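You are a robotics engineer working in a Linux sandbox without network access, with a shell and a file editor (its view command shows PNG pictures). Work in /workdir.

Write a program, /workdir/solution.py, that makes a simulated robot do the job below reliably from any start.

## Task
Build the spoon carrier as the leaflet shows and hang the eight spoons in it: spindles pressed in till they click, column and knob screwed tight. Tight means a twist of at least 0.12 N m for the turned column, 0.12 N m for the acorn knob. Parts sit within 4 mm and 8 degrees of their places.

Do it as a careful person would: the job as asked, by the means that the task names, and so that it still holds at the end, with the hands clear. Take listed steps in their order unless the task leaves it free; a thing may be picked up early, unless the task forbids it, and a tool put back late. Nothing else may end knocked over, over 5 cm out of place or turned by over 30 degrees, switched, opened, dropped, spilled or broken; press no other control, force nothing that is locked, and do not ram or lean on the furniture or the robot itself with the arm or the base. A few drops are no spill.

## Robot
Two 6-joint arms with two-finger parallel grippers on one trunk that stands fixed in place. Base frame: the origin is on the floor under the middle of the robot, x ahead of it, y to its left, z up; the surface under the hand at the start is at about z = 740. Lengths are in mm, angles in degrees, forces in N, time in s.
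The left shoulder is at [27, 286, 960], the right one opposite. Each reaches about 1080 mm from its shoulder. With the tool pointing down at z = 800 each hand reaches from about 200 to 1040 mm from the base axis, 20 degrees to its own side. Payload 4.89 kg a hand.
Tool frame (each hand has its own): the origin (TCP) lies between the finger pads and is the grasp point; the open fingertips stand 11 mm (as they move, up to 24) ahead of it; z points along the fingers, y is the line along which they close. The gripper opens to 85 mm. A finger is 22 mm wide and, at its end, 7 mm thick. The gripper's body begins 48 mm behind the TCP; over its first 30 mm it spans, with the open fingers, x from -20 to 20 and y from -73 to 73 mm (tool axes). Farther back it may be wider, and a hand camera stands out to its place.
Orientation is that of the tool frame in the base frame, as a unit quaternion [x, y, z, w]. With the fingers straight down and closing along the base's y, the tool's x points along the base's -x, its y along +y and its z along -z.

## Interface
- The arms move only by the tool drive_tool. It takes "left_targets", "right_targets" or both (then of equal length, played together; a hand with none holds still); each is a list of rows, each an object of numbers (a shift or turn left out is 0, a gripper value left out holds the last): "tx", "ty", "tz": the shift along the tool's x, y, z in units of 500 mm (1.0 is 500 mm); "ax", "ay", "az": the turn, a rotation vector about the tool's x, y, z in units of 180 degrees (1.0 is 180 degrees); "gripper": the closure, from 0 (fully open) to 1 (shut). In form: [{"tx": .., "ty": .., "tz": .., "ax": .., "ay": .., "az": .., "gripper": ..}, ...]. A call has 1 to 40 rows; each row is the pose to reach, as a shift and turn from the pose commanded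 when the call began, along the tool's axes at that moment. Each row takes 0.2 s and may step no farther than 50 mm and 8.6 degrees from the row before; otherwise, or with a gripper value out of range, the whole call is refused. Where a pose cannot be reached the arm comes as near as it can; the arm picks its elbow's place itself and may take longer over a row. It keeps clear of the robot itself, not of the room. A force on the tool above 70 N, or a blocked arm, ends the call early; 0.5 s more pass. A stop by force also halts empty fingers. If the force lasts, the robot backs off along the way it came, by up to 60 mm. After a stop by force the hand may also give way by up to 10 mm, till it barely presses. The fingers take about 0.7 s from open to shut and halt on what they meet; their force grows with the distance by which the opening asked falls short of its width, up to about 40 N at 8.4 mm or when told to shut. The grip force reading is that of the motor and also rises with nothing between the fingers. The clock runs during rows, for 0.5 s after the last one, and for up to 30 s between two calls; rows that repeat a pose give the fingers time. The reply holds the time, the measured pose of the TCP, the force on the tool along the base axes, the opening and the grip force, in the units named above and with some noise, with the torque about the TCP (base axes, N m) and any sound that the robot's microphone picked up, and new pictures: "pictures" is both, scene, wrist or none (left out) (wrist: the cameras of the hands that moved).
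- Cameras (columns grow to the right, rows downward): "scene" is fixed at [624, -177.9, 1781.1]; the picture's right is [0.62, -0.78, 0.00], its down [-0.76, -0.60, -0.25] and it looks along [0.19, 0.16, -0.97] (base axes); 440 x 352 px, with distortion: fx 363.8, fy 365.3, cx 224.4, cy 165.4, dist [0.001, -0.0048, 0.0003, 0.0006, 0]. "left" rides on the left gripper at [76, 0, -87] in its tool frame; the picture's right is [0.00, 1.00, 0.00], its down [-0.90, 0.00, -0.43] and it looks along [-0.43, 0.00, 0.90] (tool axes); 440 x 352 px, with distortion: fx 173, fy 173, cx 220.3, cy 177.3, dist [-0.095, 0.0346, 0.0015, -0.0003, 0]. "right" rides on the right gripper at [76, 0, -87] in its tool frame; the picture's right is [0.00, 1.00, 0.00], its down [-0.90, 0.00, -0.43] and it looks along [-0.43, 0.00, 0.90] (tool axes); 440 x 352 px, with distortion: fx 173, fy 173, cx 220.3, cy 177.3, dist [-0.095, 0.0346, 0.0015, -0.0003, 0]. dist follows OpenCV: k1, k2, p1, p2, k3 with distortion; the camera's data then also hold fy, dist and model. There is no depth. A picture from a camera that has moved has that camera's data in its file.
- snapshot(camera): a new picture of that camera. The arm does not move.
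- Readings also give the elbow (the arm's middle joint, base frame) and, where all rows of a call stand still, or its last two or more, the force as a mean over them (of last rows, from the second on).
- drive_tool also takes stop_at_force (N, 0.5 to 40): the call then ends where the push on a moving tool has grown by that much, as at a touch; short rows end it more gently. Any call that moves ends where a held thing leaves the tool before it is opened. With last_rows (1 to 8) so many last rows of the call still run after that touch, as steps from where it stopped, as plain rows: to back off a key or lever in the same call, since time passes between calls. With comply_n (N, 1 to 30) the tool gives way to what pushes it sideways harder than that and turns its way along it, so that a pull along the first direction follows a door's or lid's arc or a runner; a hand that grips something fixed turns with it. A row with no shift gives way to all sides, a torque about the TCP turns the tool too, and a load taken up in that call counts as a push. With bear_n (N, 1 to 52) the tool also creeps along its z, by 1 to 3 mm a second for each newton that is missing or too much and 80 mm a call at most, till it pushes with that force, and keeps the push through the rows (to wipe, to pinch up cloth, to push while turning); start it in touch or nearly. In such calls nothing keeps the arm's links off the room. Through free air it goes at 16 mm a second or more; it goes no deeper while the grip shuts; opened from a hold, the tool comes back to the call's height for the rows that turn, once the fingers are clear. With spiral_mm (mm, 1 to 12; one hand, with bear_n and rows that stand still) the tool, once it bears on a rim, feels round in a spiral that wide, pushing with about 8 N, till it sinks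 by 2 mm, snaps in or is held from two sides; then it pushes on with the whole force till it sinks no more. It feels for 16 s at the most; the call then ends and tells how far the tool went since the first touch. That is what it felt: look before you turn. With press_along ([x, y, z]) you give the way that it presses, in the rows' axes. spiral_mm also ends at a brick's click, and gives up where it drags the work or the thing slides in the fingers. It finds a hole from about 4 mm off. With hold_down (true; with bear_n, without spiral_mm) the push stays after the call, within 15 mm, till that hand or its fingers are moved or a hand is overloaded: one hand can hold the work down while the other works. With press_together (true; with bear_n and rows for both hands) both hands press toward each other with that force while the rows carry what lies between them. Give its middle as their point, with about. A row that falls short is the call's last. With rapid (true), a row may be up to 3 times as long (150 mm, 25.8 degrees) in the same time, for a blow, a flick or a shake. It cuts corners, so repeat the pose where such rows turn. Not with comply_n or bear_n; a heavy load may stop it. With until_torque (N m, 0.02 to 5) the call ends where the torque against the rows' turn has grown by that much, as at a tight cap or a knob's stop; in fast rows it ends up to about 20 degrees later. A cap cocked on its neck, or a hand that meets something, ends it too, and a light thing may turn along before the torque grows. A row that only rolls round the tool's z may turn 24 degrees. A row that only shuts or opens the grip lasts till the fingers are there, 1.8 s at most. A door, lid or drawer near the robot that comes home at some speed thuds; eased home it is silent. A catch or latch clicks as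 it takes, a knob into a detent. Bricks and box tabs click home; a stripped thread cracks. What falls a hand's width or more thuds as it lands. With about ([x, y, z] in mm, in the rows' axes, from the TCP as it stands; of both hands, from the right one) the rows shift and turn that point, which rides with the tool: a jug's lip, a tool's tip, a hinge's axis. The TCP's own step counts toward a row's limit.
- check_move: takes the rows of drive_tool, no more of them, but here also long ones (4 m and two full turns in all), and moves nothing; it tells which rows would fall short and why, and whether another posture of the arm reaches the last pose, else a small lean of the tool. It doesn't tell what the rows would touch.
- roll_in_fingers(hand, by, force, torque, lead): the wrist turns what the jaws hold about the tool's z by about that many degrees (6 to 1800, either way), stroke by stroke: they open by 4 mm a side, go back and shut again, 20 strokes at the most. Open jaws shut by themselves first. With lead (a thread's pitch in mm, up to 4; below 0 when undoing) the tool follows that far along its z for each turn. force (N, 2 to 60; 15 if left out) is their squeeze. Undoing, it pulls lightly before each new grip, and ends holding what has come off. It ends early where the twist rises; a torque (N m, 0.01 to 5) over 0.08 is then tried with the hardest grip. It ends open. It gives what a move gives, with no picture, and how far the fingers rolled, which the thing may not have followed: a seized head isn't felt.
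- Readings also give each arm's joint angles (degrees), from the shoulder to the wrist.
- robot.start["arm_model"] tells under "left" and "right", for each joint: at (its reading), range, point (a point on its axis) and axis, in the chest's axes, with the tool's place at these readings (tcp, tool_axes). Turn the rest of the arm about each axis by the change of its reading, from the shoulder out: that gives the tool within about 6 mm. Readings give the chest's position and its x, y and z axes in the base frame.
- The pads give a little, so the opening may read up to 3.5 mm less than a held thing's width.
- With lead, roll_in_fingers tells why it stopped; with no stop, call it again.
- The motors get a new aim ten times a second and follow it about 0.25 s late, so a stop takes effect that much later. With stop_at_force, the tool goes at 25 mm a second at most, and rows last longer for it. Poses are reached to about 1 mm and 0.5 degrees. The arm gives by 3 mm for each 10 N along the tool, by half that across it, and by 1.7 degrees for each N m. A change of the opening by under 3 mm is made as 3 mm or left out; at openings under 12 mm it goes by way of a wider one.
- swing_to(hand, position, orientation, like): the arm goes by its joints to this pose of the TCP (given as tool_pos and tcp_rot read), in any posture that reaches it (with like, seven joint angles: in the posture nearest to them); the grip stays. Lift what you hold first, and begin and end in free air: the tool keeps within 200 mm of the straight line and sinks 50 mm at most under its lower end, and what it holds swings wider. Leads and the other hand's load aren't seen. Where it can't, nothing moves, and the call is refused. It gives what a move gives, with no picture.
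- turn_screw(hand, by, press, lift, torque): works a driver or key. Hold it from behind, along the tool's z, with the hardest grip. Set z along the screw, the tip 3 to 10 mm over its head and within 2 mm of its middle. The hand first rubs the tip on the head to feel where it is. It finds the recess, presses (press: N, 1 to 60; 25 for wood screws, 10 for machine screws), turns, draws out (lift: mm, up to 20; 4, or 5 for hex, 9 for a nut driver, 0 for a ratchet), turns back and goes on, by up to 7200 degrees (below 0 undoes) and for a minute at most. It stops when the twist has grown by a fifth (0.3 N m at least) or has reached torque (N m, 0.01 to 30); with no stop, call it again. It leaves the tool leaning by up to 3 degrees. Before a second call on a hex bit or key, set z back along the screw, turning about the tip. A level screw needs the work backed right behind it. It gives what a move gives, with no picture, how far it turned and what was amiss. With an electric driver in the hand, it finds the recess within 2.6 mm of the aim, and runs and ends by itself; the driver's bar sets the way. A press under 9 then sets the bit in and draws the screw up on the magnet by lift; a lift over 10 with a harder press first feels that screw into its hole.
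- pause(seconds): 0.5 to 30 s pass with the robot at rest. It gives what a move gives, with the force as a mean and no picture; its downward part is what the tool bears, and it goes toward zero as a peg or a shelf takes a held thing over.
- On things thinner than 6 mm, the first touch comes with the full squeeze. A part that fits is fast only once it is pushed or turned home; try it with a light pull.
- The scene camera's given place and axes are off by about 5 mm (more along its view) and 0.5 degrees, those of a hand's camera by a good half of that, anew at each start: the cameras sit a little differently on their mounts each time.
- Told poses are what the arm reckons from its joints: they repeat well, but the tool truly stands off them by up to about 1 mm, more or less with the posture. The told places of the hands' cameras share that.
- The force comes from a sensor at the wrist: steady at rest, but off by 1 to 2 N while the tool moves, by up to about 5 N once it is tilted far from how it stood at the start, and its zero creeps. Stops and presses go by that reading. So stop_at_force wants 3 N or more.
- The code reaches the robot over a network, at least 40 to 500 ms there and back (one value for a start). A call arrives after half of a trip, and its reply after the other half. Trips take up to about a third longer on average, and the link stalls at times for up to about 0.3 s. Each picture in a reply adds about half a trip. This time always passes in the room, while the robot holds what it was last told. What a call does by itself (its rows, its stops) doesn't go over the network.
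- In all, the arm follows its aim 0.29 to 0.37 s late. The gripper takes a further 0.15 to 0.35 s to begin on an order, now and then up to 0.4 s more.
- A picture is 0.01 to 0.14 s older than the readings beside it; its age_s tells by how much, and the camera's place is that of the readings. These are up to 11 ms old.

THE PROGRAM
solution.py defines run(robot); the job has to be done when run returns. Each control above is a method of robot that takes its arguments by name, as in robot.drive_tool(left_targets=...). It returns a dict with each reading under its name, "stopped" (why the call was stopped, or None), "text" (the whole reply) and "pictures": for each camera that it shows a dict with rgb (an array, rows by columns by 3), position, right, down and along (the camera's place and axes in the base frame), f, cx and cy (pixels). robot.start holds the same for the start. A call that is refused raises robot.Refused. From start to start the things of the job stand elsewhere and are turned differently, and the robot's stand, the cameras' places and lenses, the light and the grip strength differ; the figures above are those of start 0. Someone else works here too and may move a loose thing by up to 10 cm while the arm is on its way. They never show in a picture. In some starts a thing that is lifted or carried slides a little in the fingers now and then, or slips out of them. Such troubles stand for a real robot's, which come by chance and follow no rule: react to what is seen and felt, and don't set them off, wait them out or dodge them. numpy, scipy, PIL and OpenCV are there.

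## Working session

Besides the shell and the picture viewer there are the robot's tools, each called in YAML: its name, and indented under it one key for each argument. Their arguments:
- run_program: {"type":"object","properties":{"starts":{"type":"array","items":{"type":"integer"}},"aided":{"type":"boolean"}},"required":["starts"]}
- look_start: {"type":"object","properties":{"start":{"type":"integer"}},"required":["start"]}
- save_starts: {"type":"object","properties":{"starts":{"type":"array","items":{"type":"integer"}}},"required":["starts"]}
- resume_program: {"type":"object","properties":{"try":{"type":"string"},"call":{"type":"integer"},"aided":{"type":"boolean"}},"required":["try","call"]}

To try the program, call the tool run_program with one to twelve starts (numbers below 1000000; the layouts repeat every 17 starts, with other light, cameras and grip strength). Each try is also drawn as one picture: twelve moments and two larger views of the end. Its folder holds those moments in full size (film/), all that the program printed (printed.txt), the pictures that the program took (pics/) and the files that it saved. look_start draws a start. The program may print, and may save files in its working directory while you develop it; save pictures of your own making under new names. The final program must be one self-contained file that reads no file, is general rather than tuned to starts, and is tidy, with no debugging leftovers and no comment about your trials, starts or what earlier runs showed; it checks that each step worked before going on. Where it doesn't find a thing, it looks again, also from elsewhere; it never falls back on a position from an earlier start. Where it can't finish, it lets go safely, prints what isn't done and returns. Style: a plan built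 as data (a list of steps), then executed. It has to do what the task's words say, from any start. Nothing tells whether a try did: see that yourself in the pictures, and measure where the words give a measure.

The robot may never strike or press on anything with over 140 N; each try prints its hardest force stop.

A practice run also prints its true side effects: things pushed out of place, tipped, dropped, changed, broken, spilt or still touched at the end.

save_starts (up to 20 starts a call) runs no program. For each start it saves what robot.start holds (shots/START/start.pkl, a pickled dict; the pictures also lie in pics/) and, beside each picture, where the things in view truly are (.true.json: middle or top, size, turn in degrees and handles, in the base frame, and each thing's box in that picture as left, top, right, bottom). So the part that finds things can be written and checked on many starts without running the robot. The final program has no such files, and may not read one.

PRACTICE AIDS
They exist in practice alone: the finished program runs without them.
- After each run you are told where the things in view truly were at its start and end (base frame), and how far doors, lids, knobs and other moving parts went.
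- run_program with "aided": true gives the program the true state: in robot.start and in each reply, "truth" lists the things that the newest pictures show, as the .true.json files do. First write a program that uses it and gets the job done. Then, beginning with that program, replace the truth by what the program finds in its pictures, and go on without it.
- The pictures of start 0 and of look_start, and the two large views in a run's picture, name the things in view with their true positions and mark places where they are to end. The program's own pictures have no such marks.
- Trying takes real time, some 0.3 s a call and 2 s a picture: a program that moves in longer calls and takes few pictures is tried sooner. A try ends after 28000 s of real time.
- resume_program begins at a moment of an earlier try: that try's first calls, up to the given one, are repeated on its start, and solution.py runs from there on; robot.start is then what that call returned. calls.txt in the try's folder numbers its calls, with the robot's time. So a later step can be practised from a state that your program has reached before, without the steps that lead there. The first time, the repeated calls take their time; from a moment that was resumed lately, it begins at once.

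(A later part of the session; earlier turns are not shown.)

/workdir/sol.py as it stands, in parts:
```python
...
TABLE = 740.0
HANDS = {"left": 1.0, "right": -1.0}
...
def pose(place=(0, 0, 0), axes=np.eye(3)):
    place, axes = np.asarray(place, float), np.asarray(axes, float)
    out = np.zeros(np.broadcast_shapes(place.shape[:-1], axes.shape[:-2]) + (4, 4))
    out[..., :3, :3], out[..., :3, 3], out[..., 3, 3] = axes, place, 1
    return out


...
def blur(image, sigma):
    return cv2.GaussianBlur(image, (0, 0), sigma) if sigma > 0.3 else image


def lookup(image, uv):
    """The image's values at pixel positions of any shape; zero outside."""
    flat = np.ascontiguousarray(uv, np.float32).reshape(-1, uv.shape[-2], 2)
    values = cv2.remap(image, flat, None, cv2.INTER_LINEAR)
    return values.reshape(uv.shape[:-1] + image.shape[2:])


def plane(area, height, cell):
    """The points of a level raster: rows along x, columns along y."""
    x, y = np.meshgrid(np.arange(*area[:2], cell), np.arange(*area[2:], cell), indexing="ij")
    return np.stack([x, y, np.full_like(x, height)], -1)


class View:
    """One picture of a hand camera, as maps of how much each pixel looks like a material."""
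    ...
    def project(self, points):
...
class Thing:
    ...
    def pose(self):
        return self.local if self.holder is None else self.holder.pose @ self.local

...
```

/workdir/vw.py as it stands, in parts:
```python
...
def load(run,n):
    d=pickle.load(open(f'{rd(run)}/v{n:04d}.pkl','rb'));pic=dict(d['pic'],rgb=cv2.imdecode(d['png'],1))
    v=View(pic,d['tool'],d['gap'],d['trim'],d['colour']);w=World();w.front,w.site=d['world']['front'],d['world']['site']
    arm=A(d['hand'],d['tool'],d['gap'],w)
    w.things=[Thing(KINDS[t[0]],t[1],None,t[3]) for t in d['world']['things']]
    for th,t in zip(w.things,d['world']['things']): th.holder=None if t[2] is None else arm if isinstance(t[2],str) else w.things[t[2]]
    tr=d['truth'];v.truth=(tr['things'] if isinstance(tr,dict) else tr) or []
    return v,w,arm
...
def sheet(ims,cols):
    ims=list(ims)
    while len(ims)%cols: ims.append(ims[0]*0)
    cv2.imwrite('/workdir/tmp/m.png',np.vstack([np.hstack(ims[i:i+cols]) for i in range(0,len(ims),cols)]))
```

View /workdir/tmp/m.png

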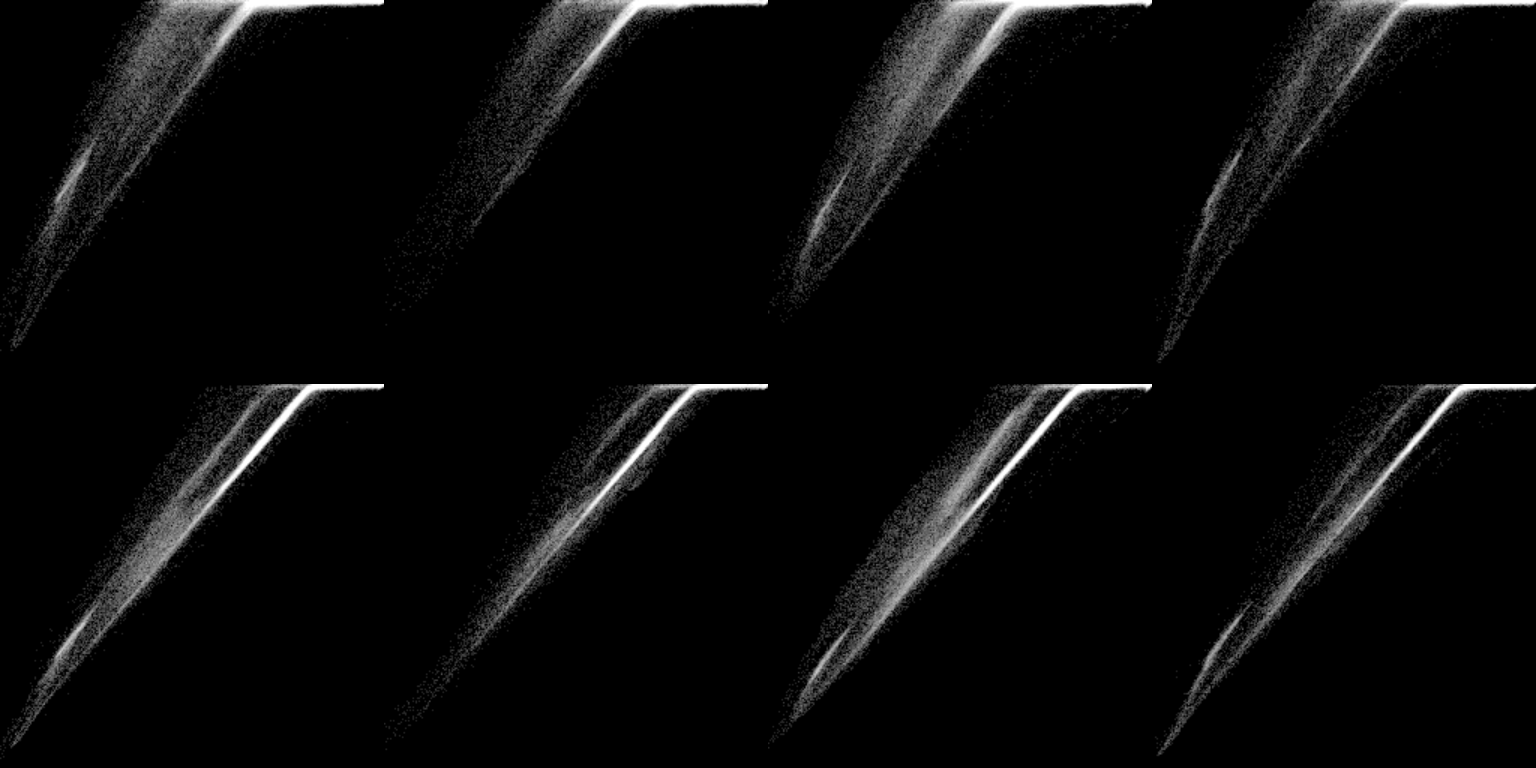

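save_starts:
  starts: [5000,5001,5002,5003,5004,5005,5006,5007,5008,5009,5010,5011,5012,5013,5014,5015,5016,5017,5018,5019]

```text
shots/5000: start.pkl, pics/000_scene.true.json, pics/000_right.true.json, pics/000_left.true.json
shots/5001: start.pkl, pics/000_scene.true.json, pics/000_right.true.json, pics/000_left.true.json
shots/5002: start.pkl, pics/000_scene.true.json, pics/000_right.true.json, pics/000_left.true.json
shots/5003: start.pkl, pics/000_scene.true.json, pics/000_right.true.json, pics/000_left.true.json
shots/5004: start.pkl, pics/000_scene.true.json, pics/000_right.true.json, pics/000_left.true.json
shots/5005: start.pkl, pics/000_scene.true.json, pics/000_right.true.json, pics/000_left.true.json
shots/5006: start.pkl, pics/000_scene.true.json, pics/000_right.true.json, pics/000_left.true.json
shots/5007: start.pkl, pics/000_scene.true.json, pics/000_right.true.json, pics/000_left.true.json
shots/5008: start.pkl, pics/000_scene.true.json, pics/000_right.true.json, pics/000_left.true.json
shots/5009: start.pkl, pics/000_scene.true.json, pics/000_right.true.json, pics/000_left.true.json
shots/5010: start.pkl, pics/000_scene.true.json, pics/000_right.true.json, pics/000_left.true.json
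shots/5011: start.pkl, pics/000_scene.true.json, pics/000_right.true.json, pics/000_left.true.json
shots/5012: start.pkl, pics/000_scene.true.json, pics/000_right.true.json, pics/000_left.true.json
shots/5013: start.pkl, pics/000_scene.true.json, pics/000_right.true.json, pics/000_left.true.json
shots/5014: start.pkl, pics/000_scene.true.json, pics/000_right.true.json, pics/000_left.true.json
shots/5015: start.pkl, pics/000_scene.true.json, pics/000_right.true.json, pics/000_left.true.json
shots/5016: start.pkl, pics/000_scene.true.json, pics/000_right.true.json, pics/000_left.true.json
shots/5017: start.pkl, pics/000_scene.true.json, pics/000_right.true.json, pics/000_left.true.json
shots/5018: start.pkl, pics/000_scene.true.json, pics/000_right.true.json, pics/000_left.true.json
shots/5019: start.pkl, pics/000_scene.true.json, pics/000_right.true.json, pics/000_left.true.json
```

save_starts:
  starts: [5020,5021,5022,5023,5024,5025,5026,5027,5028,5029,5030,5031,5032,5033,5034,5035,5036,5037,5038,5039]

```text
shots/5020: start.pkl, pics/000_scene.true.json, pics/000_right.true.json, pics/000_left.true.json
shots/5021: start.pkl, pics/000_scene.true.json, pics/000_right.true.json, pics/000_left.true.json
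shots/5022: start.pkl, pics/000_scene.true.json, pics/000_right.true.json, pics/000_left.true.json
shots/5023: start.pkl, pics/000_scene.true.json, pics/000_right.true.json, pics/000_left.true.json
shots/5024: start.pkl, pics/000_scene.true.json, pics/000_right.true.json, pics/000_left.true.json
shots/5025: start.pkl, pics/000_scene.true.json, pics/000_right.true.json, pics/000_left.true.json
shots/5026: start.pkl, pics/000_scene.true.json, pics/000_right.true.json, pics/000_left.true.json
shots/5027: start.pkl, pics/000_scene.true.json, pics/000_right.true.json, pics/000_left.true.json
shots/5028: start.pkl, pics/000_scene.true.json, pics/000_right.true.json, pics/000_left.true.json
shots/5029: start.pkl, pics/000_scene.true.json, pics/000_right.true.json, pics/000_left.true.json
shots/5030: start.pkl, pics/000_scene.true.json, pics/000_right.true.json, pics/000_left.true.json
shots/5031: start.pkl, pics/000_scene.true.json, pics/000_right.true.json, pics/000_left.true.json
shots/5032: start.pkl, pics/000_scene.true.json, pics/000_right.true.json, pics/000_left.true.json
shots/5033: start.pkl, pics/000_scene.true.json, pics/000_right.true.json, pics/000_left.true.json
shots/5034: start.pkl, pics/000_scene.true.json, pics/000_right.true.json, pics/000_left.true.json
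shots/5035: start.pkl, pics/000_scene.true.json, pics/000_right.true.json, pics/000_left.true.json
shots/5036: start.pkl, pics/000_scene.true.json, pics/000_right.true.json, pics/000_left.true.json
shots/5037: start.pkl, pics/000_scene.true.json, pics/000_right.true.json, pics/000_left.true.json
shots/5038: start.pkl, pics/000_scene.true.json, pics/000_right.true.json, pics/000_left.true.json
shots/5039: start.pkl, pics/000_scene.true.json, pics/000_right.true.json, pics/000_left.true.json
```

save_starts:
  starts: [5040,5041,5042,5043,5044,5045,5046,5047,5048,5049,5050,5051,5052,5053,5054,5055,5056,5057,5058,5059]

```text
shots/5040: start.pkl, pics/000_scene.true.json, pics/000_right.true.json, pics/000_left.true.json
shots/5041: start.pkl, pics/000_scene.true.json, pics/000_right.true.json, pics/000_left.true.json
shots/5042: start.pkl, pics/000_scene.true.json, pics/000_right.true.json, pics/000_left.true.json
shots/5043: start.pkl, pics/000_scene.true.json, pics/000_right.true.json, pics/000_left.true.json
shots/5044: start.pkl, pics/000_scene.true.json, pics/000_right.true.json, pics/000_left.true.json
shots/5045: start.pkl, pics/000_scene.true.json, pics/000_right.true.json, pics/000_left.true.json
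shots/5046: start.pkl, pics/000_scene.true.json, pics/000_right.true.json, pics/000_left.true.json
shots/5047: start.pkl, pics/000_scene.true.json, pics/000_right.true.json, pics/000_left.true.json
shots/5048: start.pkl, pics/000_scene.true.json, pics/000_right.true.json, pics/000_left.true.json
shots/5049: start.pkl, pics/000_scene.true.json, pics/000_right.true.json, pics/000_left.true.json
shots/5050: start.pkl, pics/000_scene.true.json, pics/000_right.true.json, pics/000_left.true.json
shots/5051: start.pkl, pics/000_scene.true.json, pics/000_right.true.json, pics/000_left.true.json
shots/5052: start.pkl, pics/000_scene.true.json, pics/000_right.true.json, pics/000_left.true.json
shots/5053: start.pkl, pics/000_scene.true.json, pics/000_right.true.json, pics/000_left.true.json
shots/5054: start.pkl, pics/000_scene.true.json, pics/000_right.true.json, pics/000_left.true.json
shots/5055: start.pkl, pics/000_scene.true.json, pics/000_right.true.json, pics/000_left.true.json
shots/5056: start.pkl, pics/000_scene.true.json, pics/000_right.true.json, pics/000_left.true.json
shots/5057: start.pkl, pics/000_scene.true.json, pics/000_right.true.json, pics/000_left.true.json
shots/5058: start.pkl, pics/000_scene.true.json, pics/000_right.true.json, pics/000_left.true.json
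shots/5059: start.pkl, pics/000_scene.true.json, pics/000_right.true.json, pics/000_left.true.json
```

save_starts:
  starts: [5060,5061,5062,5063,5064,5065,5066,5067,5068,5069,5070,5071,5072,5073,5074,5075,5076,5077,5078,5079]

```text
shots/5060: start.pkl, pics/000_scene.true.json, pics/000_right.true.json, pics/000_left.true.json
shots/5061: start.pkl, pics/000_scene.true.json, pics/000_right.true.json, pics/000_left.true.json
shots/5062: start.pkl, pics/000_scene.true.json, pics/000_right.true.json, pics/000_left.true.json
shots/5063: start.pkl, pics/000_scene.true.json, pics/000_right.true.json, pics/000_left.true.json
shots/5064: start.pkl, pics/000_scene.true.json, pics/000_right.true.json, pics/000_left.true.json
shots/5065: start.pkl, pics/000_scene.true.json, pics/000_right.true.json, pics/000_left.true.json
shots/5066: start.pkl, pics/000_scene.true.json, pics/000_right.true.json, pics/000_left.true.json
shots/5067: start.pkl, pics/000_scene.true.json, pics/000_right.true.json, pics/000_left.true.json
shots/5068: start.pkl, pics/000_scene.true.json, pics/000_right.true.json, pics/000_left.true.json
shots/5069: start.pkl, pics/000_scene.true.json, pics/000_right.true.json, pics/000_left.true.json
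shots/5070: start.pkl, pics/000_scene.true.json, pics/000_right.true.json, pics/000_left.true.json
shots/5071: start.pkl, pics/000_scene.true.json, pics/000_right.true.json, pics/000_left.true.json
shots/5072: start.pkl, pics/000_scene.true.json, pics/000_right.true.json, pics/000_left.true.json
shots/5073: start.pkl, pics/000_scene.true.json, pics/000_right.true.json, pics/000_left.true.json
shots/5074: start.pkl, pics/000_scene.true.json, pics/000_right.true.json, pics/000_left.true.json
shots/5075: start.pkl, pics/000_scene.true.json, pics/000_right.true.json, pics/000_left.true.json
shots/5076: start.pkl, pics/000_scene.true.json, pics/000_right.true.json, pics/000_left.true.json
shots/5077: start.pkl, pics/000_scene.true.json, pics/000_right.true.json, pics/000_left.true.json
shots/5078: start.pkl, pics/000_scene.true.json, pics/000_right.true.json, pics/000_left.true.json
shots/5079: start.pkl, pics/000_scene.true.json, pics/000_right.true.json, pics/000_left.true.json
```

save_starts:
  starts: [5080,5081,5082,5083,5084,5085,5086,5087,5088,5089,5090,5091,5092,5093,5094,5095,5096,5097,5098,5099]

```text
shots/5080: start.pkl, pics/000_scene.true.json, pics/000_right.true.json, pics/000_left.true.json
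shots/5081: start.pkl, pics/000_scene.true.json, pics/000_right.true.json, pics/000_left.true.json
shots/5082: start.pkl, pics/000_scene.true.json, pics/000_right.true.json, pics/000_left.true.json
shots/5083: start.pkl, pics/000_scene.true.json, pics/000_right.true.json, pics/000_left.true.json
shots/5084: start.pkl, pics/000_scene.true.json, pics/000_right.true.json, pics/000_left.true.json
shots/5085: start.pkl, pics/000_scene.true.json, pics/000_right.true.json, pics/000_left.true.json
shots/5086: start.pkl, pics/000_scene.true.json, pics/000_right.true.json, pics/000_left.true.json
shots/5087: start.pkl, pics/000_scene.true.json, pics/000_right.true.json, pics/000_left.true.json
shots/5088: start.pkl, pics/000_scene.true.json, pics/000_right.true.json, pics/000_left.true.json
shots/5089: start.pkl, pics/000_scene.true.json, pics/000_right.true.json, pics/000_left.true.json
shots/5090: start.pkl, pics/000_scene.true.json, pics/000_right.true.json, pics/000_left.true.json
shots/5091: start.pkl, pics/000_scene.true.json, pics/000_right.true.json, pics/000_left.true.json
shots/5092: start.pkl, pics/000_scene.true.json, pics/000_right.true.json, pics/000_left.true.json
shots/5093: start.pkl, pics/000_scene.true.json, pics/000_right.true.json, pics/000_left.true.json
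shots/5094: start.pkl, pics/000_scene.true.json, pics/000_right.true.json, pics/000_left.true.json
shots/5095: start.pkl, pics/000_scene.true.json, pics/000_right.true.json, pics/000_left.true.json
shots/5096: start.pkl, pics/000_scene.true.json, pics/000_right.true.json, pics/000_left.true.json
shots/5097: start.pkl, pics/000_scene.true.json, pics/000_right.true.json, pics/000_left.true.json
shots/5098: start.pkl, pics/000_scene.true.json, pics/000_right.true.json, pics/000_left.true.json
shots/5099: start.pkl, pics/000_scene.true.json, pics/000_right.true.json, pics/000_left.true.json
```

```bash
cd /workdir; export OMP_NUM_THREADS=1; cat > c4.py <<'E'
from vw import *
rows=[]
for f in glob.glob('/workdir/shots/*/start.pkl'):
    s=pickle.load(open(f,'rb'))
    for h in HANDS:
        pic=s['pictures'][h]
        tool=pose(s[h+'_tool_pos'],Rotation.from_quat(s[h+'_tcp_rot']).as_matrix())
        v=View(pic,tool,85)
        uv=v.project(plane((620,1080,-650,700),TABLE,5)); x=lookup(v.rgb,uv)[lookup(v.open,uv)>.9]
        if len(x)<50: continue
        rows.append((f.split('/')[-2],h,np.median(x,0),(x.max(1)>252).mean(),len(x),pic['rgb'],v.table_colour))
rows.sort(key=lambda r:-r[2][1])
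print(len(rows),np.percentile([r[2][1] for r in rows],[0,2,10,25,50,75,90,98,100]))
for r in rows[:12]+rows[-6:]: print(r[0],r[1],r[2],f'{r[3]:.2f}',r[4],r[6]*100)
tc=np.array([r[6] for r in rows]); print(np.percentile(tc*100,[0,5,50,95,100],axis=0))
sheet([r[5][...,::-1] for r in rows[:8]+rows[-4:]],4)
E
python c4.py
```

```text
234 [ 53.3  95.7 109.3 117.7 129.2 141.  155.5 164.2 187.4]
7 right [212.5 187.4 159.5] 0.00 4857 [113.4 100.4  86.2]
5089 right [205.4 182.8 149.5] 0.00 12665 [111.6 101.9  86.4]
5084 right [188.4 172.4 147.4] 0.00 3660 [111.1 101.8  87.1]
5036 right [175.4 165.4 145.4] 0.00 15502 [106.1 101.8  92. ]
5066 right [205.1 165.  126. ] 0.07 10432 [120.5 100.5  79.1]
5085 left [185.7 163.8 134.6] 0.00 15457 [113.9 101.1  84.9]
5035 left [185.4 162.8 127.9] 0.00 11407 [112.8 102.7  84.4]
5007 right [182.6 162.7 128. ] 0.00 13971 [113.4 102.9  83.6]
5042 right [179.6 162.4 141.9] 0.00 13901 [106.6 100.5  92.9]
5032 right [183.1 162.1 132.8] 0.00 11016 [110.  101.9  87.9]
5016 right [185.8 161.5 127.7] 0.00 14101 [113.7 102.5  83.8]
5031 left [137.1 160.8 154.4] 0.00 16164 [ 88.1 106.3 105.5]
5059 left [121.   97.   72.5] 0.00 15620 [120.9 100.5  78.6]
5028 left [122.6  93.1  68.5] 0.00 12698 [125.5  99.4  75.2]
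5041 left [115.5  92.7  70.5] 0.00 15440 [120.8 100.2  79. ]
5020 left [110.4  91.   71. ] 0.00 13832 [119.6 100.8  79.6]
5051 left [101.4  84.9  70.8] 0.00 14154 [115.1  99.6  85.2]
5096 left [64.2 53.3 43.6] 0.00 13291 [116.9  99.6  83.6]
[[ 88.1  98.   71.6]
 [110.2  99.1  75.6]
 [117.6 100.7  81.4]
 [124.6 102.4  89.1]
 [128.1 106.3 105.5]]
```

View /workdir/tmp/m.png

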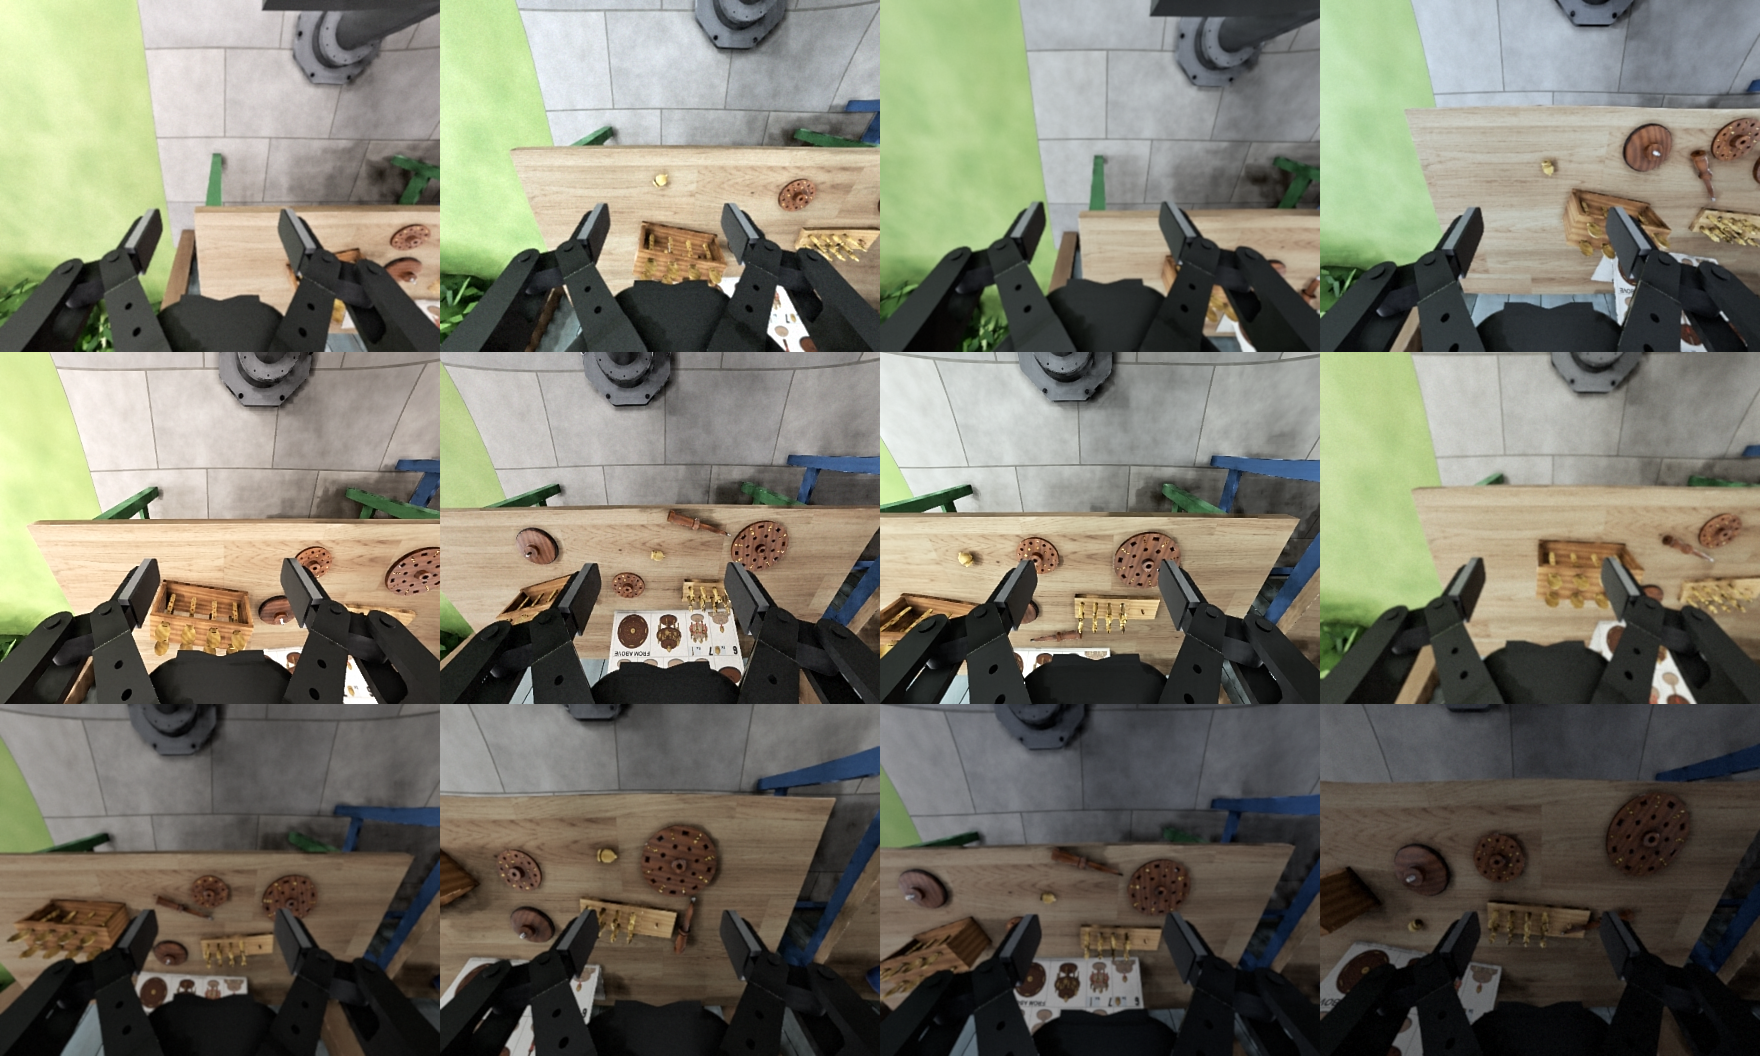

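```bash
cd /workdir; export OMP_NUM_THREADS=1; cat > c5.py <<'E'
from vw import *
rows=[]
for f in glob.glob('/workdir/shots/*/start.pkl'):
    s=pickle.load(open(f,'rb'))
    for h in HANDS:
        pic=s['pictures'][h]; rgb=pic['rgb'].astype(np.float32); g=rgb.mean(2)
        # noise on the gripper's body / floor: median abs high-pass ; sharpness at the finger edges
        hp=g-blur(g,1.5); noise=np.median(np.abs(hp[:120]))/np.median(g[:120])*100
        ch=rgb[...,0]-rgb[...,2]; cn=np.median(np.abs(ch-blur(ch,2))[:120])/np.median(g[:120])*100
        def gr(s): b=cv2.GaussianBlur(g,(0,0),s); return np.hypot(*np.gradient(b))[200:300,100:340]
        sharp=np.percentile(gr(.5),99)/np.percentile(gr(2.5),99)
        tool=pose(s[h+'_tool_pos'],Rotation.from_quat(s[h+'_tcp_rot']).as_matrix()); v=View(pic,tool,85)
        rows.append((f.split('/')[-2],h,noise,cn,sharp,v.table_colour[0]-v.table_colour[2],pic['f'],pic['rgb']))
ims=[]
for k,name,sg in ((2,'noise',-1),(3,'chroma',-1),(4,'sharp',1),(5,'cast',1),(5,'cast',-1),(6,'f',1)):
    rows.sort(key=lambda r:sg*r[k]); print(name,np.percentile([r[k] for r in rows],[0,5,50,95,100]).round(2).tolist(),[(r[0],r[1][0],round(float(r[k]),2)) for r in rows[:5]])
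    for r in rows[:2]:
        im=r[7][...,::-1].copy(); cv2.putText(im,f'{name} {r[0]} {r[1]}',(3,14),0,.5,(255,255,255)); ims.append(im)
sheet(ims,4)
E
python c5.py
```

```text
noise [0.38, 0.46, 0.79, 1.24, 1.75] [('5096', 'l', 1.75), ('5061', 'l', 1.66), ('5029', 'l', 1.54), ('5038', 'l', 1.42), ('5028', 'l', 1.38)]
chroma [0.22, 0.28, 0.44, 0.76, 1.17] [('5096', 'l', 1.17), ('5061', 'l', 0.97), ('5029', 'l', 0.84), ('5028', 'l', 0.83), ('5038', 'l', 0.82)]
sharp [1.78, 2.17, 2.67, 3.25, 3.56] [('5012', 'l', 1.78), ('12', 'l', 1.9), ('5059', 'l', 1.94), ('5008', 'l', 2.05), ('5089', 'l', 2.09)]
cast [-0.17, 0.22, 0.36, 0.49, 0.57] [('5031', 'l', -0.17), ('5091', 'r', 0.11), ('5009', 'r', 0.13), ('5042', 'r', 0.14), ('5036', 'r', 0.14)]
cast [-0.17, 0.22, 0.36, 0.49, 0.57] [('5024', 'l', 0.57), ('5027', 'l', 0.56), ('16', 'r', 0.55), ('15', 'r', 0.53), ('3', 'r', 0.53)]
f [173.0, 173.0, 173.0, 173.0, 173.0] [('5024', 'l', 173.0), ('5027', 'l', 173.0), ('16', 'r', 173.0), ('15', 'r', 173.0), ('3', 'r', 173.0)]
```

View /workdir/tmp/m.png

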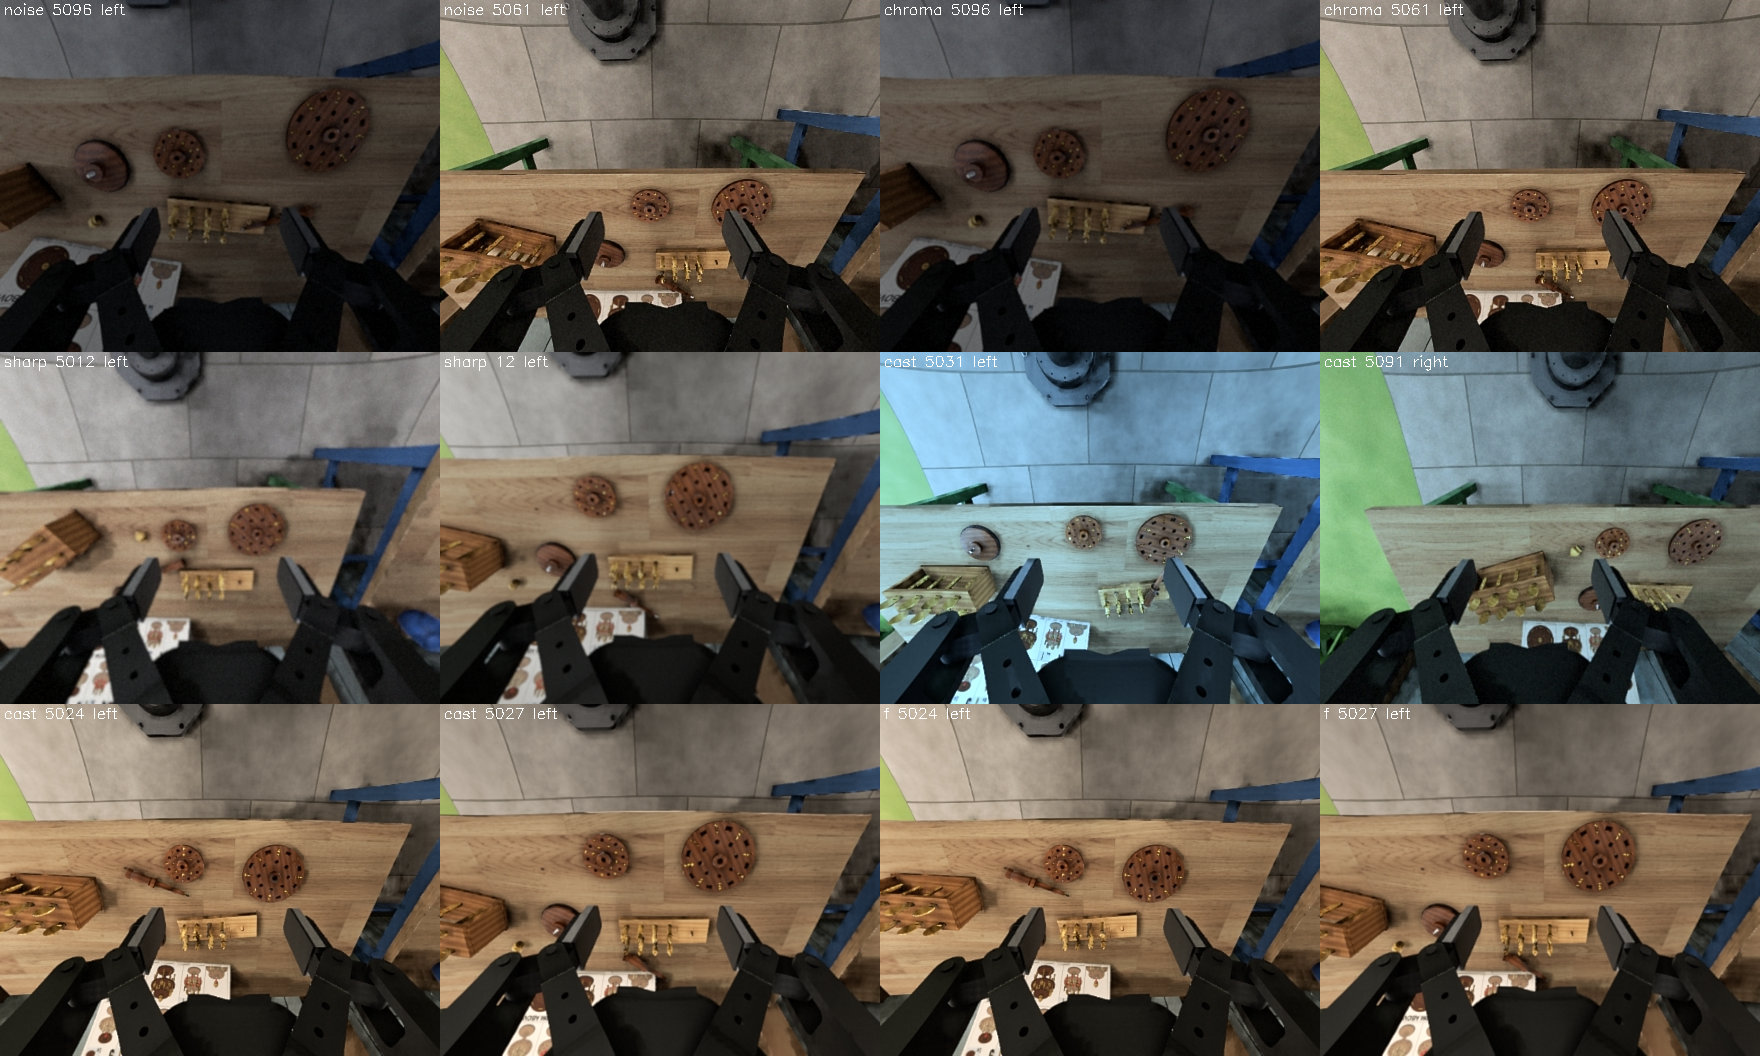

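```bash
cd /workdir; cat dev.py; cat mk.sh build.sh ed.py lg.sh; grep -n "table_colour\|overview" *.py | grep -v "^sol.py\|^solution.py" | cut -c1-200 | head -40
```

```text
# ================================================================ DEVELOPMENT WRAPPER
import pickle, time, traceback, os, contextlib, io
np.set_printoptions(precision=1, suppress=True, linewidth=200)
LOGF = None
STATE = dict(n=0, truth=None, clock=0)
TRUE_NAME = {"foot": "round foot", "column": "turned column", "knob": "acorn knob", "slotted wheel": "slotted wheel",
             "small wheel": "small wheel", "spindle": "turned spindle", "spoon": "boxwood spoon"}
KINDS = {k.name: k for k in (LEAFLET, RACK, BLOCK, SLOTTED, SMALL, FOOT, COLUMN, KNOB, SPINDLE, SPOON)}


def log(*a):
    LOGF.write(" ".join(str(x) for x in a) + "\n"); LOGF.flush()


class Capped(Exception): pass


class Proxy:
    def __init__(s, robot):
        s.r, s.start, s.Refused = robot, robot.start, robot.Refused

    def __getattr__(s, name):
        def f(**k):
            STATE["n"] += 1
            try:
                rep = getattr(s.r, name)(**k)
            except s.r.Refused as e:
                log(" ", STATE["n"], name, "REFUSED", e); raise
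            h = k.get("hand") or k.get("camera") or ("left" if "left_targets" in k else "right")
            if rep.get("truth") is not None: STATE["truth"] = rep["truth"]
            opt = {a: b for a, b in k.items() if "targets" not in a and a not in ("hand", "camera")}
            rows = k.get(h + "_targets")
            if name != "snapshot":
                q = Rotation.from_quat(rep[h + "_tcp_rot"]).as_matrix()
                log(" ", STATE["n"], f"{rep['clock']:.0f}s", h[0], name[:5], len(rows) if rows else "", opt or "", np.array(rep[h + "_tool_pos"]),
                    f"lean{slant(-q[:, 2]):.0f}", "F", np.array(rep[h + "_wrist_force"]), f"Tz{rep[h + '_ft_torque'][2]:.2f}", "gap", rep[h + "_finger_gap"],
                    *(["STOP", rep["stopped"]] if rep["stopped"] else []), *(["HEARD", rep["heard"]] if rep.get("heard") else []),
                    *(["rolled", rep.get("fingers rolled")] if name == "roll_in_fingers" else []))
                STATE["clock"] = rep["clock"]
                if rep["clock"] > CAP: raise Capped()
                extra = [l for l in rep["text"].split("\n") if l.split(":")[0] not in rep and "joints allow" not in l and l != rep["stopped"] and not l.startswith("stopped")]
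                extra += [f"{a}={b}" for a, b in rep.items() if not a.startswith(("left_", "right_", "chest")) and a not in ("text", "pictures", "clock", "stopped", "truth", "heard", "fingers rolled", "strokes") and "joints allow" not in a and not a.startswith("stopped in")]
                if extra: log("     TEXT", extra)
            return rep
        return f


def dump_world(world):
    ix = lambda h: None if h is None else world.things.index(h) if isinstance(h, Thing) else h.name
    return dict(things=[(t.kind.name, t.local.copy(), ix(t.holder), t.lost, False, t.pose.copy()) for t in world.things],
                front=world.front, site=world.site)


def error(thing):
    tr = STATE["truth"]
    if not tr: return ""
    tr = tr["things"] if isinstance(tr, dict) else tr
    if thing.kind in (BLOCK, RACK):
        kids = [t for t in CELL.world.things if t.holder is thing]
        return "kid " + error(kids[0]) if kids else ""
    c = [t for t in tr if t["name"] == TRUE_NAME.get(thing.kind.name)]
    if not c: return "(no truth)"
    t = min(c, key=lambda t: norm(thing.middle - t["centre"]))
    out = f"err {thing.middle - t['centre']} tilt {slant(thing.pose[:3, 2]):.0f}/{t['tilt']}"
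    if thing.kind is SPOON: out += f" yaw {bearing(thing.pose[:3, 0]):.0f},{bearing(thing.pose[:3, 2]):.0f}/{t['yaw']} xz {thing.pose[2, 0]:.1f}"
    if thing.kind.period == 45: out += f" dyaw {wrap(bearing(thing.pose[:3, 0]) - t['yaw'], 45):.1f}"
    return out


def instrument():
    g = globals()
    _look, _fit = Arm.look, fit
    scores = []

    def look(arm):
        v = _look(arm)
        pickle.dump(dict(pic={k: x for k, x in v.picture.items() if k != "rgb"}, png=cv2.imencode(".png", v.picture["rgb"])[1], hand=arm.name, tool=v.tool, gap=arm.gap, trim=arm.trim,
                         colour=arm.table_colour, truth=STATE["truth"], world=dump_world(arm.world)), open(f"v{STATE['n']:04d}.pkl", "wb"))
        log(" ", STATE["n"], "look")
        return v
    Arm.look = look

    def fit2(*a, **k):
        r = _fit(*a, **k); scores.append(round(r[1], 2)); return r
    g["fit"] = fit2

    def traced(name, thing_of, show_scores=True):
        f = g[name]

        def w(*a, **k):
            th = thing_of(*a); before = th.pose.copy(); scores.clear()
            try:
                return f(*a, **k)
            finally:
                d = inverse(before) @ th.pose
                log(name.upper(), th.kind.name, scores if show_scores else max(scores or [0]), "moved", th.middle - at(before @ th.kind.middle),
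                    f"{norm(rotation_vector(d)):.1f}deg", error(th))
        g[name] = w
    traced("confirm", lambda w, t, *a: t)
    traced("find", lambda c, t, *a: t, False)
    _locate = locate

    def locate2(w, th, *a):
        r = _locate(w, th, *a); log("  locate", th.kind.name, at(r[1] @ th.kind.middle), f"tilt {slant(r[1][:3, 2]):.0f} {r[0]:.2f}", "seat" if r[2] else "")
        if th.kind is SPOON and th.holder is None: log("    facing", "down" if r[1][2, 0] > .5 else "up" if r[1][2, 0] < -.5 else "side")
        pass; return r
    g["locate"] = locate2
    _pick = pick

    def pick2(arm, m):
        log("PICK", m.part.kind.name, arm.name, "grasp", [x is m.grasp for x in m.part.kind.grasps].index(True), m.part.middle, "->", at(m.seat.pose), m.seat.holder and m.seat.holder.kind.name)
        return _pick(arm, m)
    g["pick"] = pick2
    _settle = settle

    def settle2(arm, tool, seat):
        r = _settle(arm, tool, seat); log("SETTLE", r, at(arm.pose) - at(tool)); return r
    g["settle"] = settle2
    _drag = drag

    def drag2(cell, part):
        before = part.middle; log("DRAG", part.kind.name, before); _drag(cell, part); log("DRAGGED to", part.middle)
    g["drag"] = drag2
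    _twist = twist

    def twist2(*a):
        r = _twist(*a); log("TWIST", r); return r
    g["twist"] = twist2
    _init = Trouble.__init__

    def init(s, *a):
        _init(s, *a); log("TROUBLE", *a, "<", " ".join(f.name for f in traceback.extract_stack()[-8:-1] if f.name not in ("w", "f")))
    Trouble.__init__ = init


def dropper(cell, seed):
    """practice only: opens the fingers at a random moment of chosen carries, to exercise the recovery"""
    rng = np.random.default_rng(seed)
    plan = {k: set(rng.choice(8 if k in ("spindle", "spoon") else 1, n, replace=False).tolist()) for k, n in DROPS.items()} if rng.random() < DROP_SHARE else {}
    log("DROPPLAN", plan)
    g = globals(); _pick, _call, _mount = pick, Arm.call, mount
    count, fuse = {}, [None]

    def pick3(arm, m):
        k = m.part.kind.name; n = count.get(k, 0)
        fresh = m.part.holder is not None or m.part.kind not in SUPPLY
        count[k] = n + fresh
        fuse[0] = rng.uniform(0.4, 4.2) if fresh and n in plan.get(k, ()) else None
        return _pick(arm, m)

    def call3(arm, control, **o):
        key = arm.name + "_targets"
        if fuse[0] is not None and arm.held is not None and key in o and "gripper" not in o[key][0] and "bear_n" not in o:
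            rows = o[key]
            if len(rows) * 0.2 + 1.0 > fuse[0]:
                i = int(fuse[0] / 0.2); fuse[0] = None
                rows = (rows + rows[-1:] * 9)[:i + 4]
                rows = [dict(r, gripper=1 - (arm.gap + 10) / 85) if n >= i else r for n, r in enumerate(rows)]
                part = arm.held; local = part.local; part.put(part.pose)
                _call(arm, control, **{key: rows})
                part.local, part.holder = local, arm
                log("DEVDROP", arm.held.kind.name, arm.held.middle)
                return arm.drive([arm.pose], 0)
            fuse[0] -= len(rows) * 0.2 + 1.0
        return _call(arm, control, **o)

    def mount3(cell, kind, count=1):
        return _mount(cell, kind, count - (8 - len(cell.world.all(kind)) if kind in SUPPLY else 0))
    g["pick"], Arm.call = pick3, call3
    for st in PLAN:
        if st.action is _mount: st.action = mount3


def run(robot):
    global LOGF, CELL
    LOGF = open("log.txt", "w")
    instrument()
    CELL = cell = Cell(Proxy(robot))
    first = 0
    if DROPS: globals()["ATTEMPTS"] = 5
    if DROPS: dropper(cell, int(robot.start["left_tool_pos"][0] * 10 + robot.start["right_tool_pos"][0] * 1000))
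    if RESUME:
        s = pickle.load(open(RESUME, "rb")); first = s["step"]; STATE["n"] = s["n"]
        w = cell.world; w.front, w.site = s["world"]["front"], s["world"]["site"]
        w.things = [Thing(KINDS[t[0]], t[1], None, t[3]) for t in s["world"]["things"]]
        for th, t in zip(w.things, s["world"]["things"]):
            th.holder = None if t[2] is None else cell.arms[t[2]] if isinstance(t[2], str) else w.things[t[2]]
        for h, (trim, col) in s["cams"].items(): cell.arms[h].trim, cell.arms[h].table_colour = trim, col
        cell.arm = cell.arms[s["arm"]]
    for index, step in enumerate(PLAN):
        if index < first or index in SKIP: continue
        if index > LAST:
            try:
                globals()["CAP"] = 99999; find(cell, cell.world.carrier())
                tr = STATE["truth"]; tr = tr["things"] if isinstance(tr, dict) else tr
                print("spindles z/tilt", *[f"{t['centre'][2]:.0f}/{t['tilt']}" for t in tr if t["name"] == "turned spindle"])
                cell.use(None)
            except Trouble: pass
            print("stopped before", step.name); return
        log("STEP", index, step.name, "call", STATE["n"], f"cpu {time.process_time():.0f}")
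        pickle.dump(dict(step=index, n=STATE["n"], world=dump_world(cell.world), arm=cell.arm.name,
                         cams={h: (a.trim, a.table_colour) for h, a in cell.arms.items()}), open(f"s{index:02d}.pkl", "wb"))
        try:
            with contextlib.redirect_stdout(io.StringIO()): ok = attempt(cell, step)
        except Capped:
            log("CAPPED"); print("capped in", step.name); return
        except Exception:
            log(traceback.format_exc()); print("CRASH", traceback.format_exc()[-400:]); return
        strays = [t for t in cell.world.things if t.kind in SUPPLY and t.holder is None]
        if not ok and DROPS and strays and cell.arm.held is None:
            log("GIVEN UP ON", strays[0].kind.name); print("gave up a", strays[0].kind.name); cell.world.things.remove(strays[0]); continue
        if not ok:
            let_go(cell); print("NOT DONE", step.name); log("NOT DONE"); return
    if DROPS:
        try:
            for hand, heading in (("left", 50), ("right", -50)):
                arm = cell.use(hand)
                arm.travel(pose(at(cell.world.one(FOOT).pose) + 90 * Z) @ turn(Z, -heading) @ turn(Y, -62) @ DOWN @ shift(Z, -260) @ turn(Z, 0) @ pose(-CAMERA * (1, 1, 0)), 85); arm.look()
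            cell.use(None)
        except (Trouble, Capped): pass
    log("DONE"); print("DONE", STATE["clock"])
# usage: [DROPS="{...}"] [SHARE=0.6] [SKIP="(..)"] sh mk.sh [LAST] [RESUME]
cd /workdir; sh build.sh; cat sol.py dev.py > solution.py
echo "LAST = ${1:-99}" >> solution.py
echo "DROPS = ${DROPS:-None}; DROP_SHARE = ${SHARE:-1}; SKIP = ${SKIP:-()}; CAP = ${CAP:-99999}" >> solution.py
if [ -n "$2" ]; then echo "RESUME = '$2'" >> solution.py; else echo "RESUME = None" >> solution.py; fi
python -c "import ast;ast.parse(open('solution.py').read())"
cd /workdir; cat src/[a-z]_*.py > sol.py
def sub(p,a,b):
    s=open('/workdir/src/'+p).read(); assert s.count(a)==1,(p,s.count(a),a); open('/workdir/src/'+p,'w').write(s.replace(a,b))
def between_(p,a,z,b):
    s=open('/workdir/src/'+p).read(); i=s.index(a); j=s.index(z,i); open('/workdir/src/'+p,'w').write(s[:i]+b+s[j:])
# usage: sh lg.sh RUN FROMSTEP TOSTEP [all]
d=$(ls -d /workdir/runs/*$1 | tail -1)
awk "/^STEP $2 /,/^STEP $3 /" $d/log.txt | if [ -z "$4" ]; then grep -v "^  [0-9]* .* drive [0-9]*  \|'stop_at_force': 7.*gap [0-9.]*$\|^  search"; else cat; fi | grep -v " look$" | sed -e "s/'lead': 1.25, //" -e "s/np.float64//g" -e "s/; the commanded.*one//" -e "s/; the commanded.*//" -e "s/, 'press_along.*]}/}/" -e "s/stopped in row//" -e "s/the force on the tool changed by as much as was asked/force/" -e "s/<.* attempt/</" -e "s/moved \[0. 0. 0.\] 0.0deg//" -e "s/'stop_at_force': /sf/" -e "s/the .* tool went since the first touch//" -e "s/([a-z]* hand)//" -e "s/  */ /g" | cut -c1-190
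c1.py:9:    print(v.table_colour*100)
c4.py:11:        rows.append((f.split('/')[-2],h,np.median(x,0),(x.max(1)>252).mean(),len(x),pic['rgb'],v.table_colour))
c5.py:13:        rows.append((f.split('/')[-2],h,noise,cn,sharp,v.table_colour[0]-v.table_colour[2],pic['f'],pic['rgb']))
dev.py:80:                         colour=arm.table_colour, truth=STATE["truth"], world=dump_world(arm.world)), open(f"v{STATE['n']:04d}.pkl", "wb"))
dev.py:190:        for h, (trim, col) in s["cams"].items(): cell.arms[h].trim, cell.arms[h].table_colour = trim, col
dev.py:204:                         cams={h: (a.trim, a.table_colour) for h, a in cell.arms.items()}), open(f"s{index:02d}.pkl", "wb"))
dims.py:9:        tr=calibrate(V); col=np.median([v.table_colour for v in V],0)
dims.py:10:        for n,d in D.items(): out[n]=mkview(d,h,trim=tr,table_colour=col)
dims.py:15:    return {n:mkview(d,h,trim=T[i,h][0],table_colour=T[i,h][1]) for h in HANDS for n,d in pics(i,h[0]+'*').items()}
t1.py:14:            print(i,h[0],tr,calibrate.info[0],round(calibrate.info[1],2),'alt',calibrate(V[:3])-tr,f'{t:.1f}s',np.ptp([v.table_colour for v in V],axis=0))
w2.py:2:# survey on saved overview pictures
x1.py:9:        own = [v for v, hh in zip(raw, hands) if hh == h]; trim = calibrate(own); col = np.median([v.table_colour for v in own], 0)
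x1.py:11:    sol.overview = lambda c, s=0: vs
x1.py:12:    class C: world = World(); arm = type('a', (), dict(table_colour=None))
z8.py:15:        v,w,arm=load(r,m);even=v.rgb/v.table_colour;g=even.mean(2);l=blur(g*v.open,5)/(blur(v.open,5)+1e-3)+10
z8.py:28:    cv2.putText(A.im,f'{s} {v.table_colour*100}',(3,14),0,.45,(0,0,0))
```

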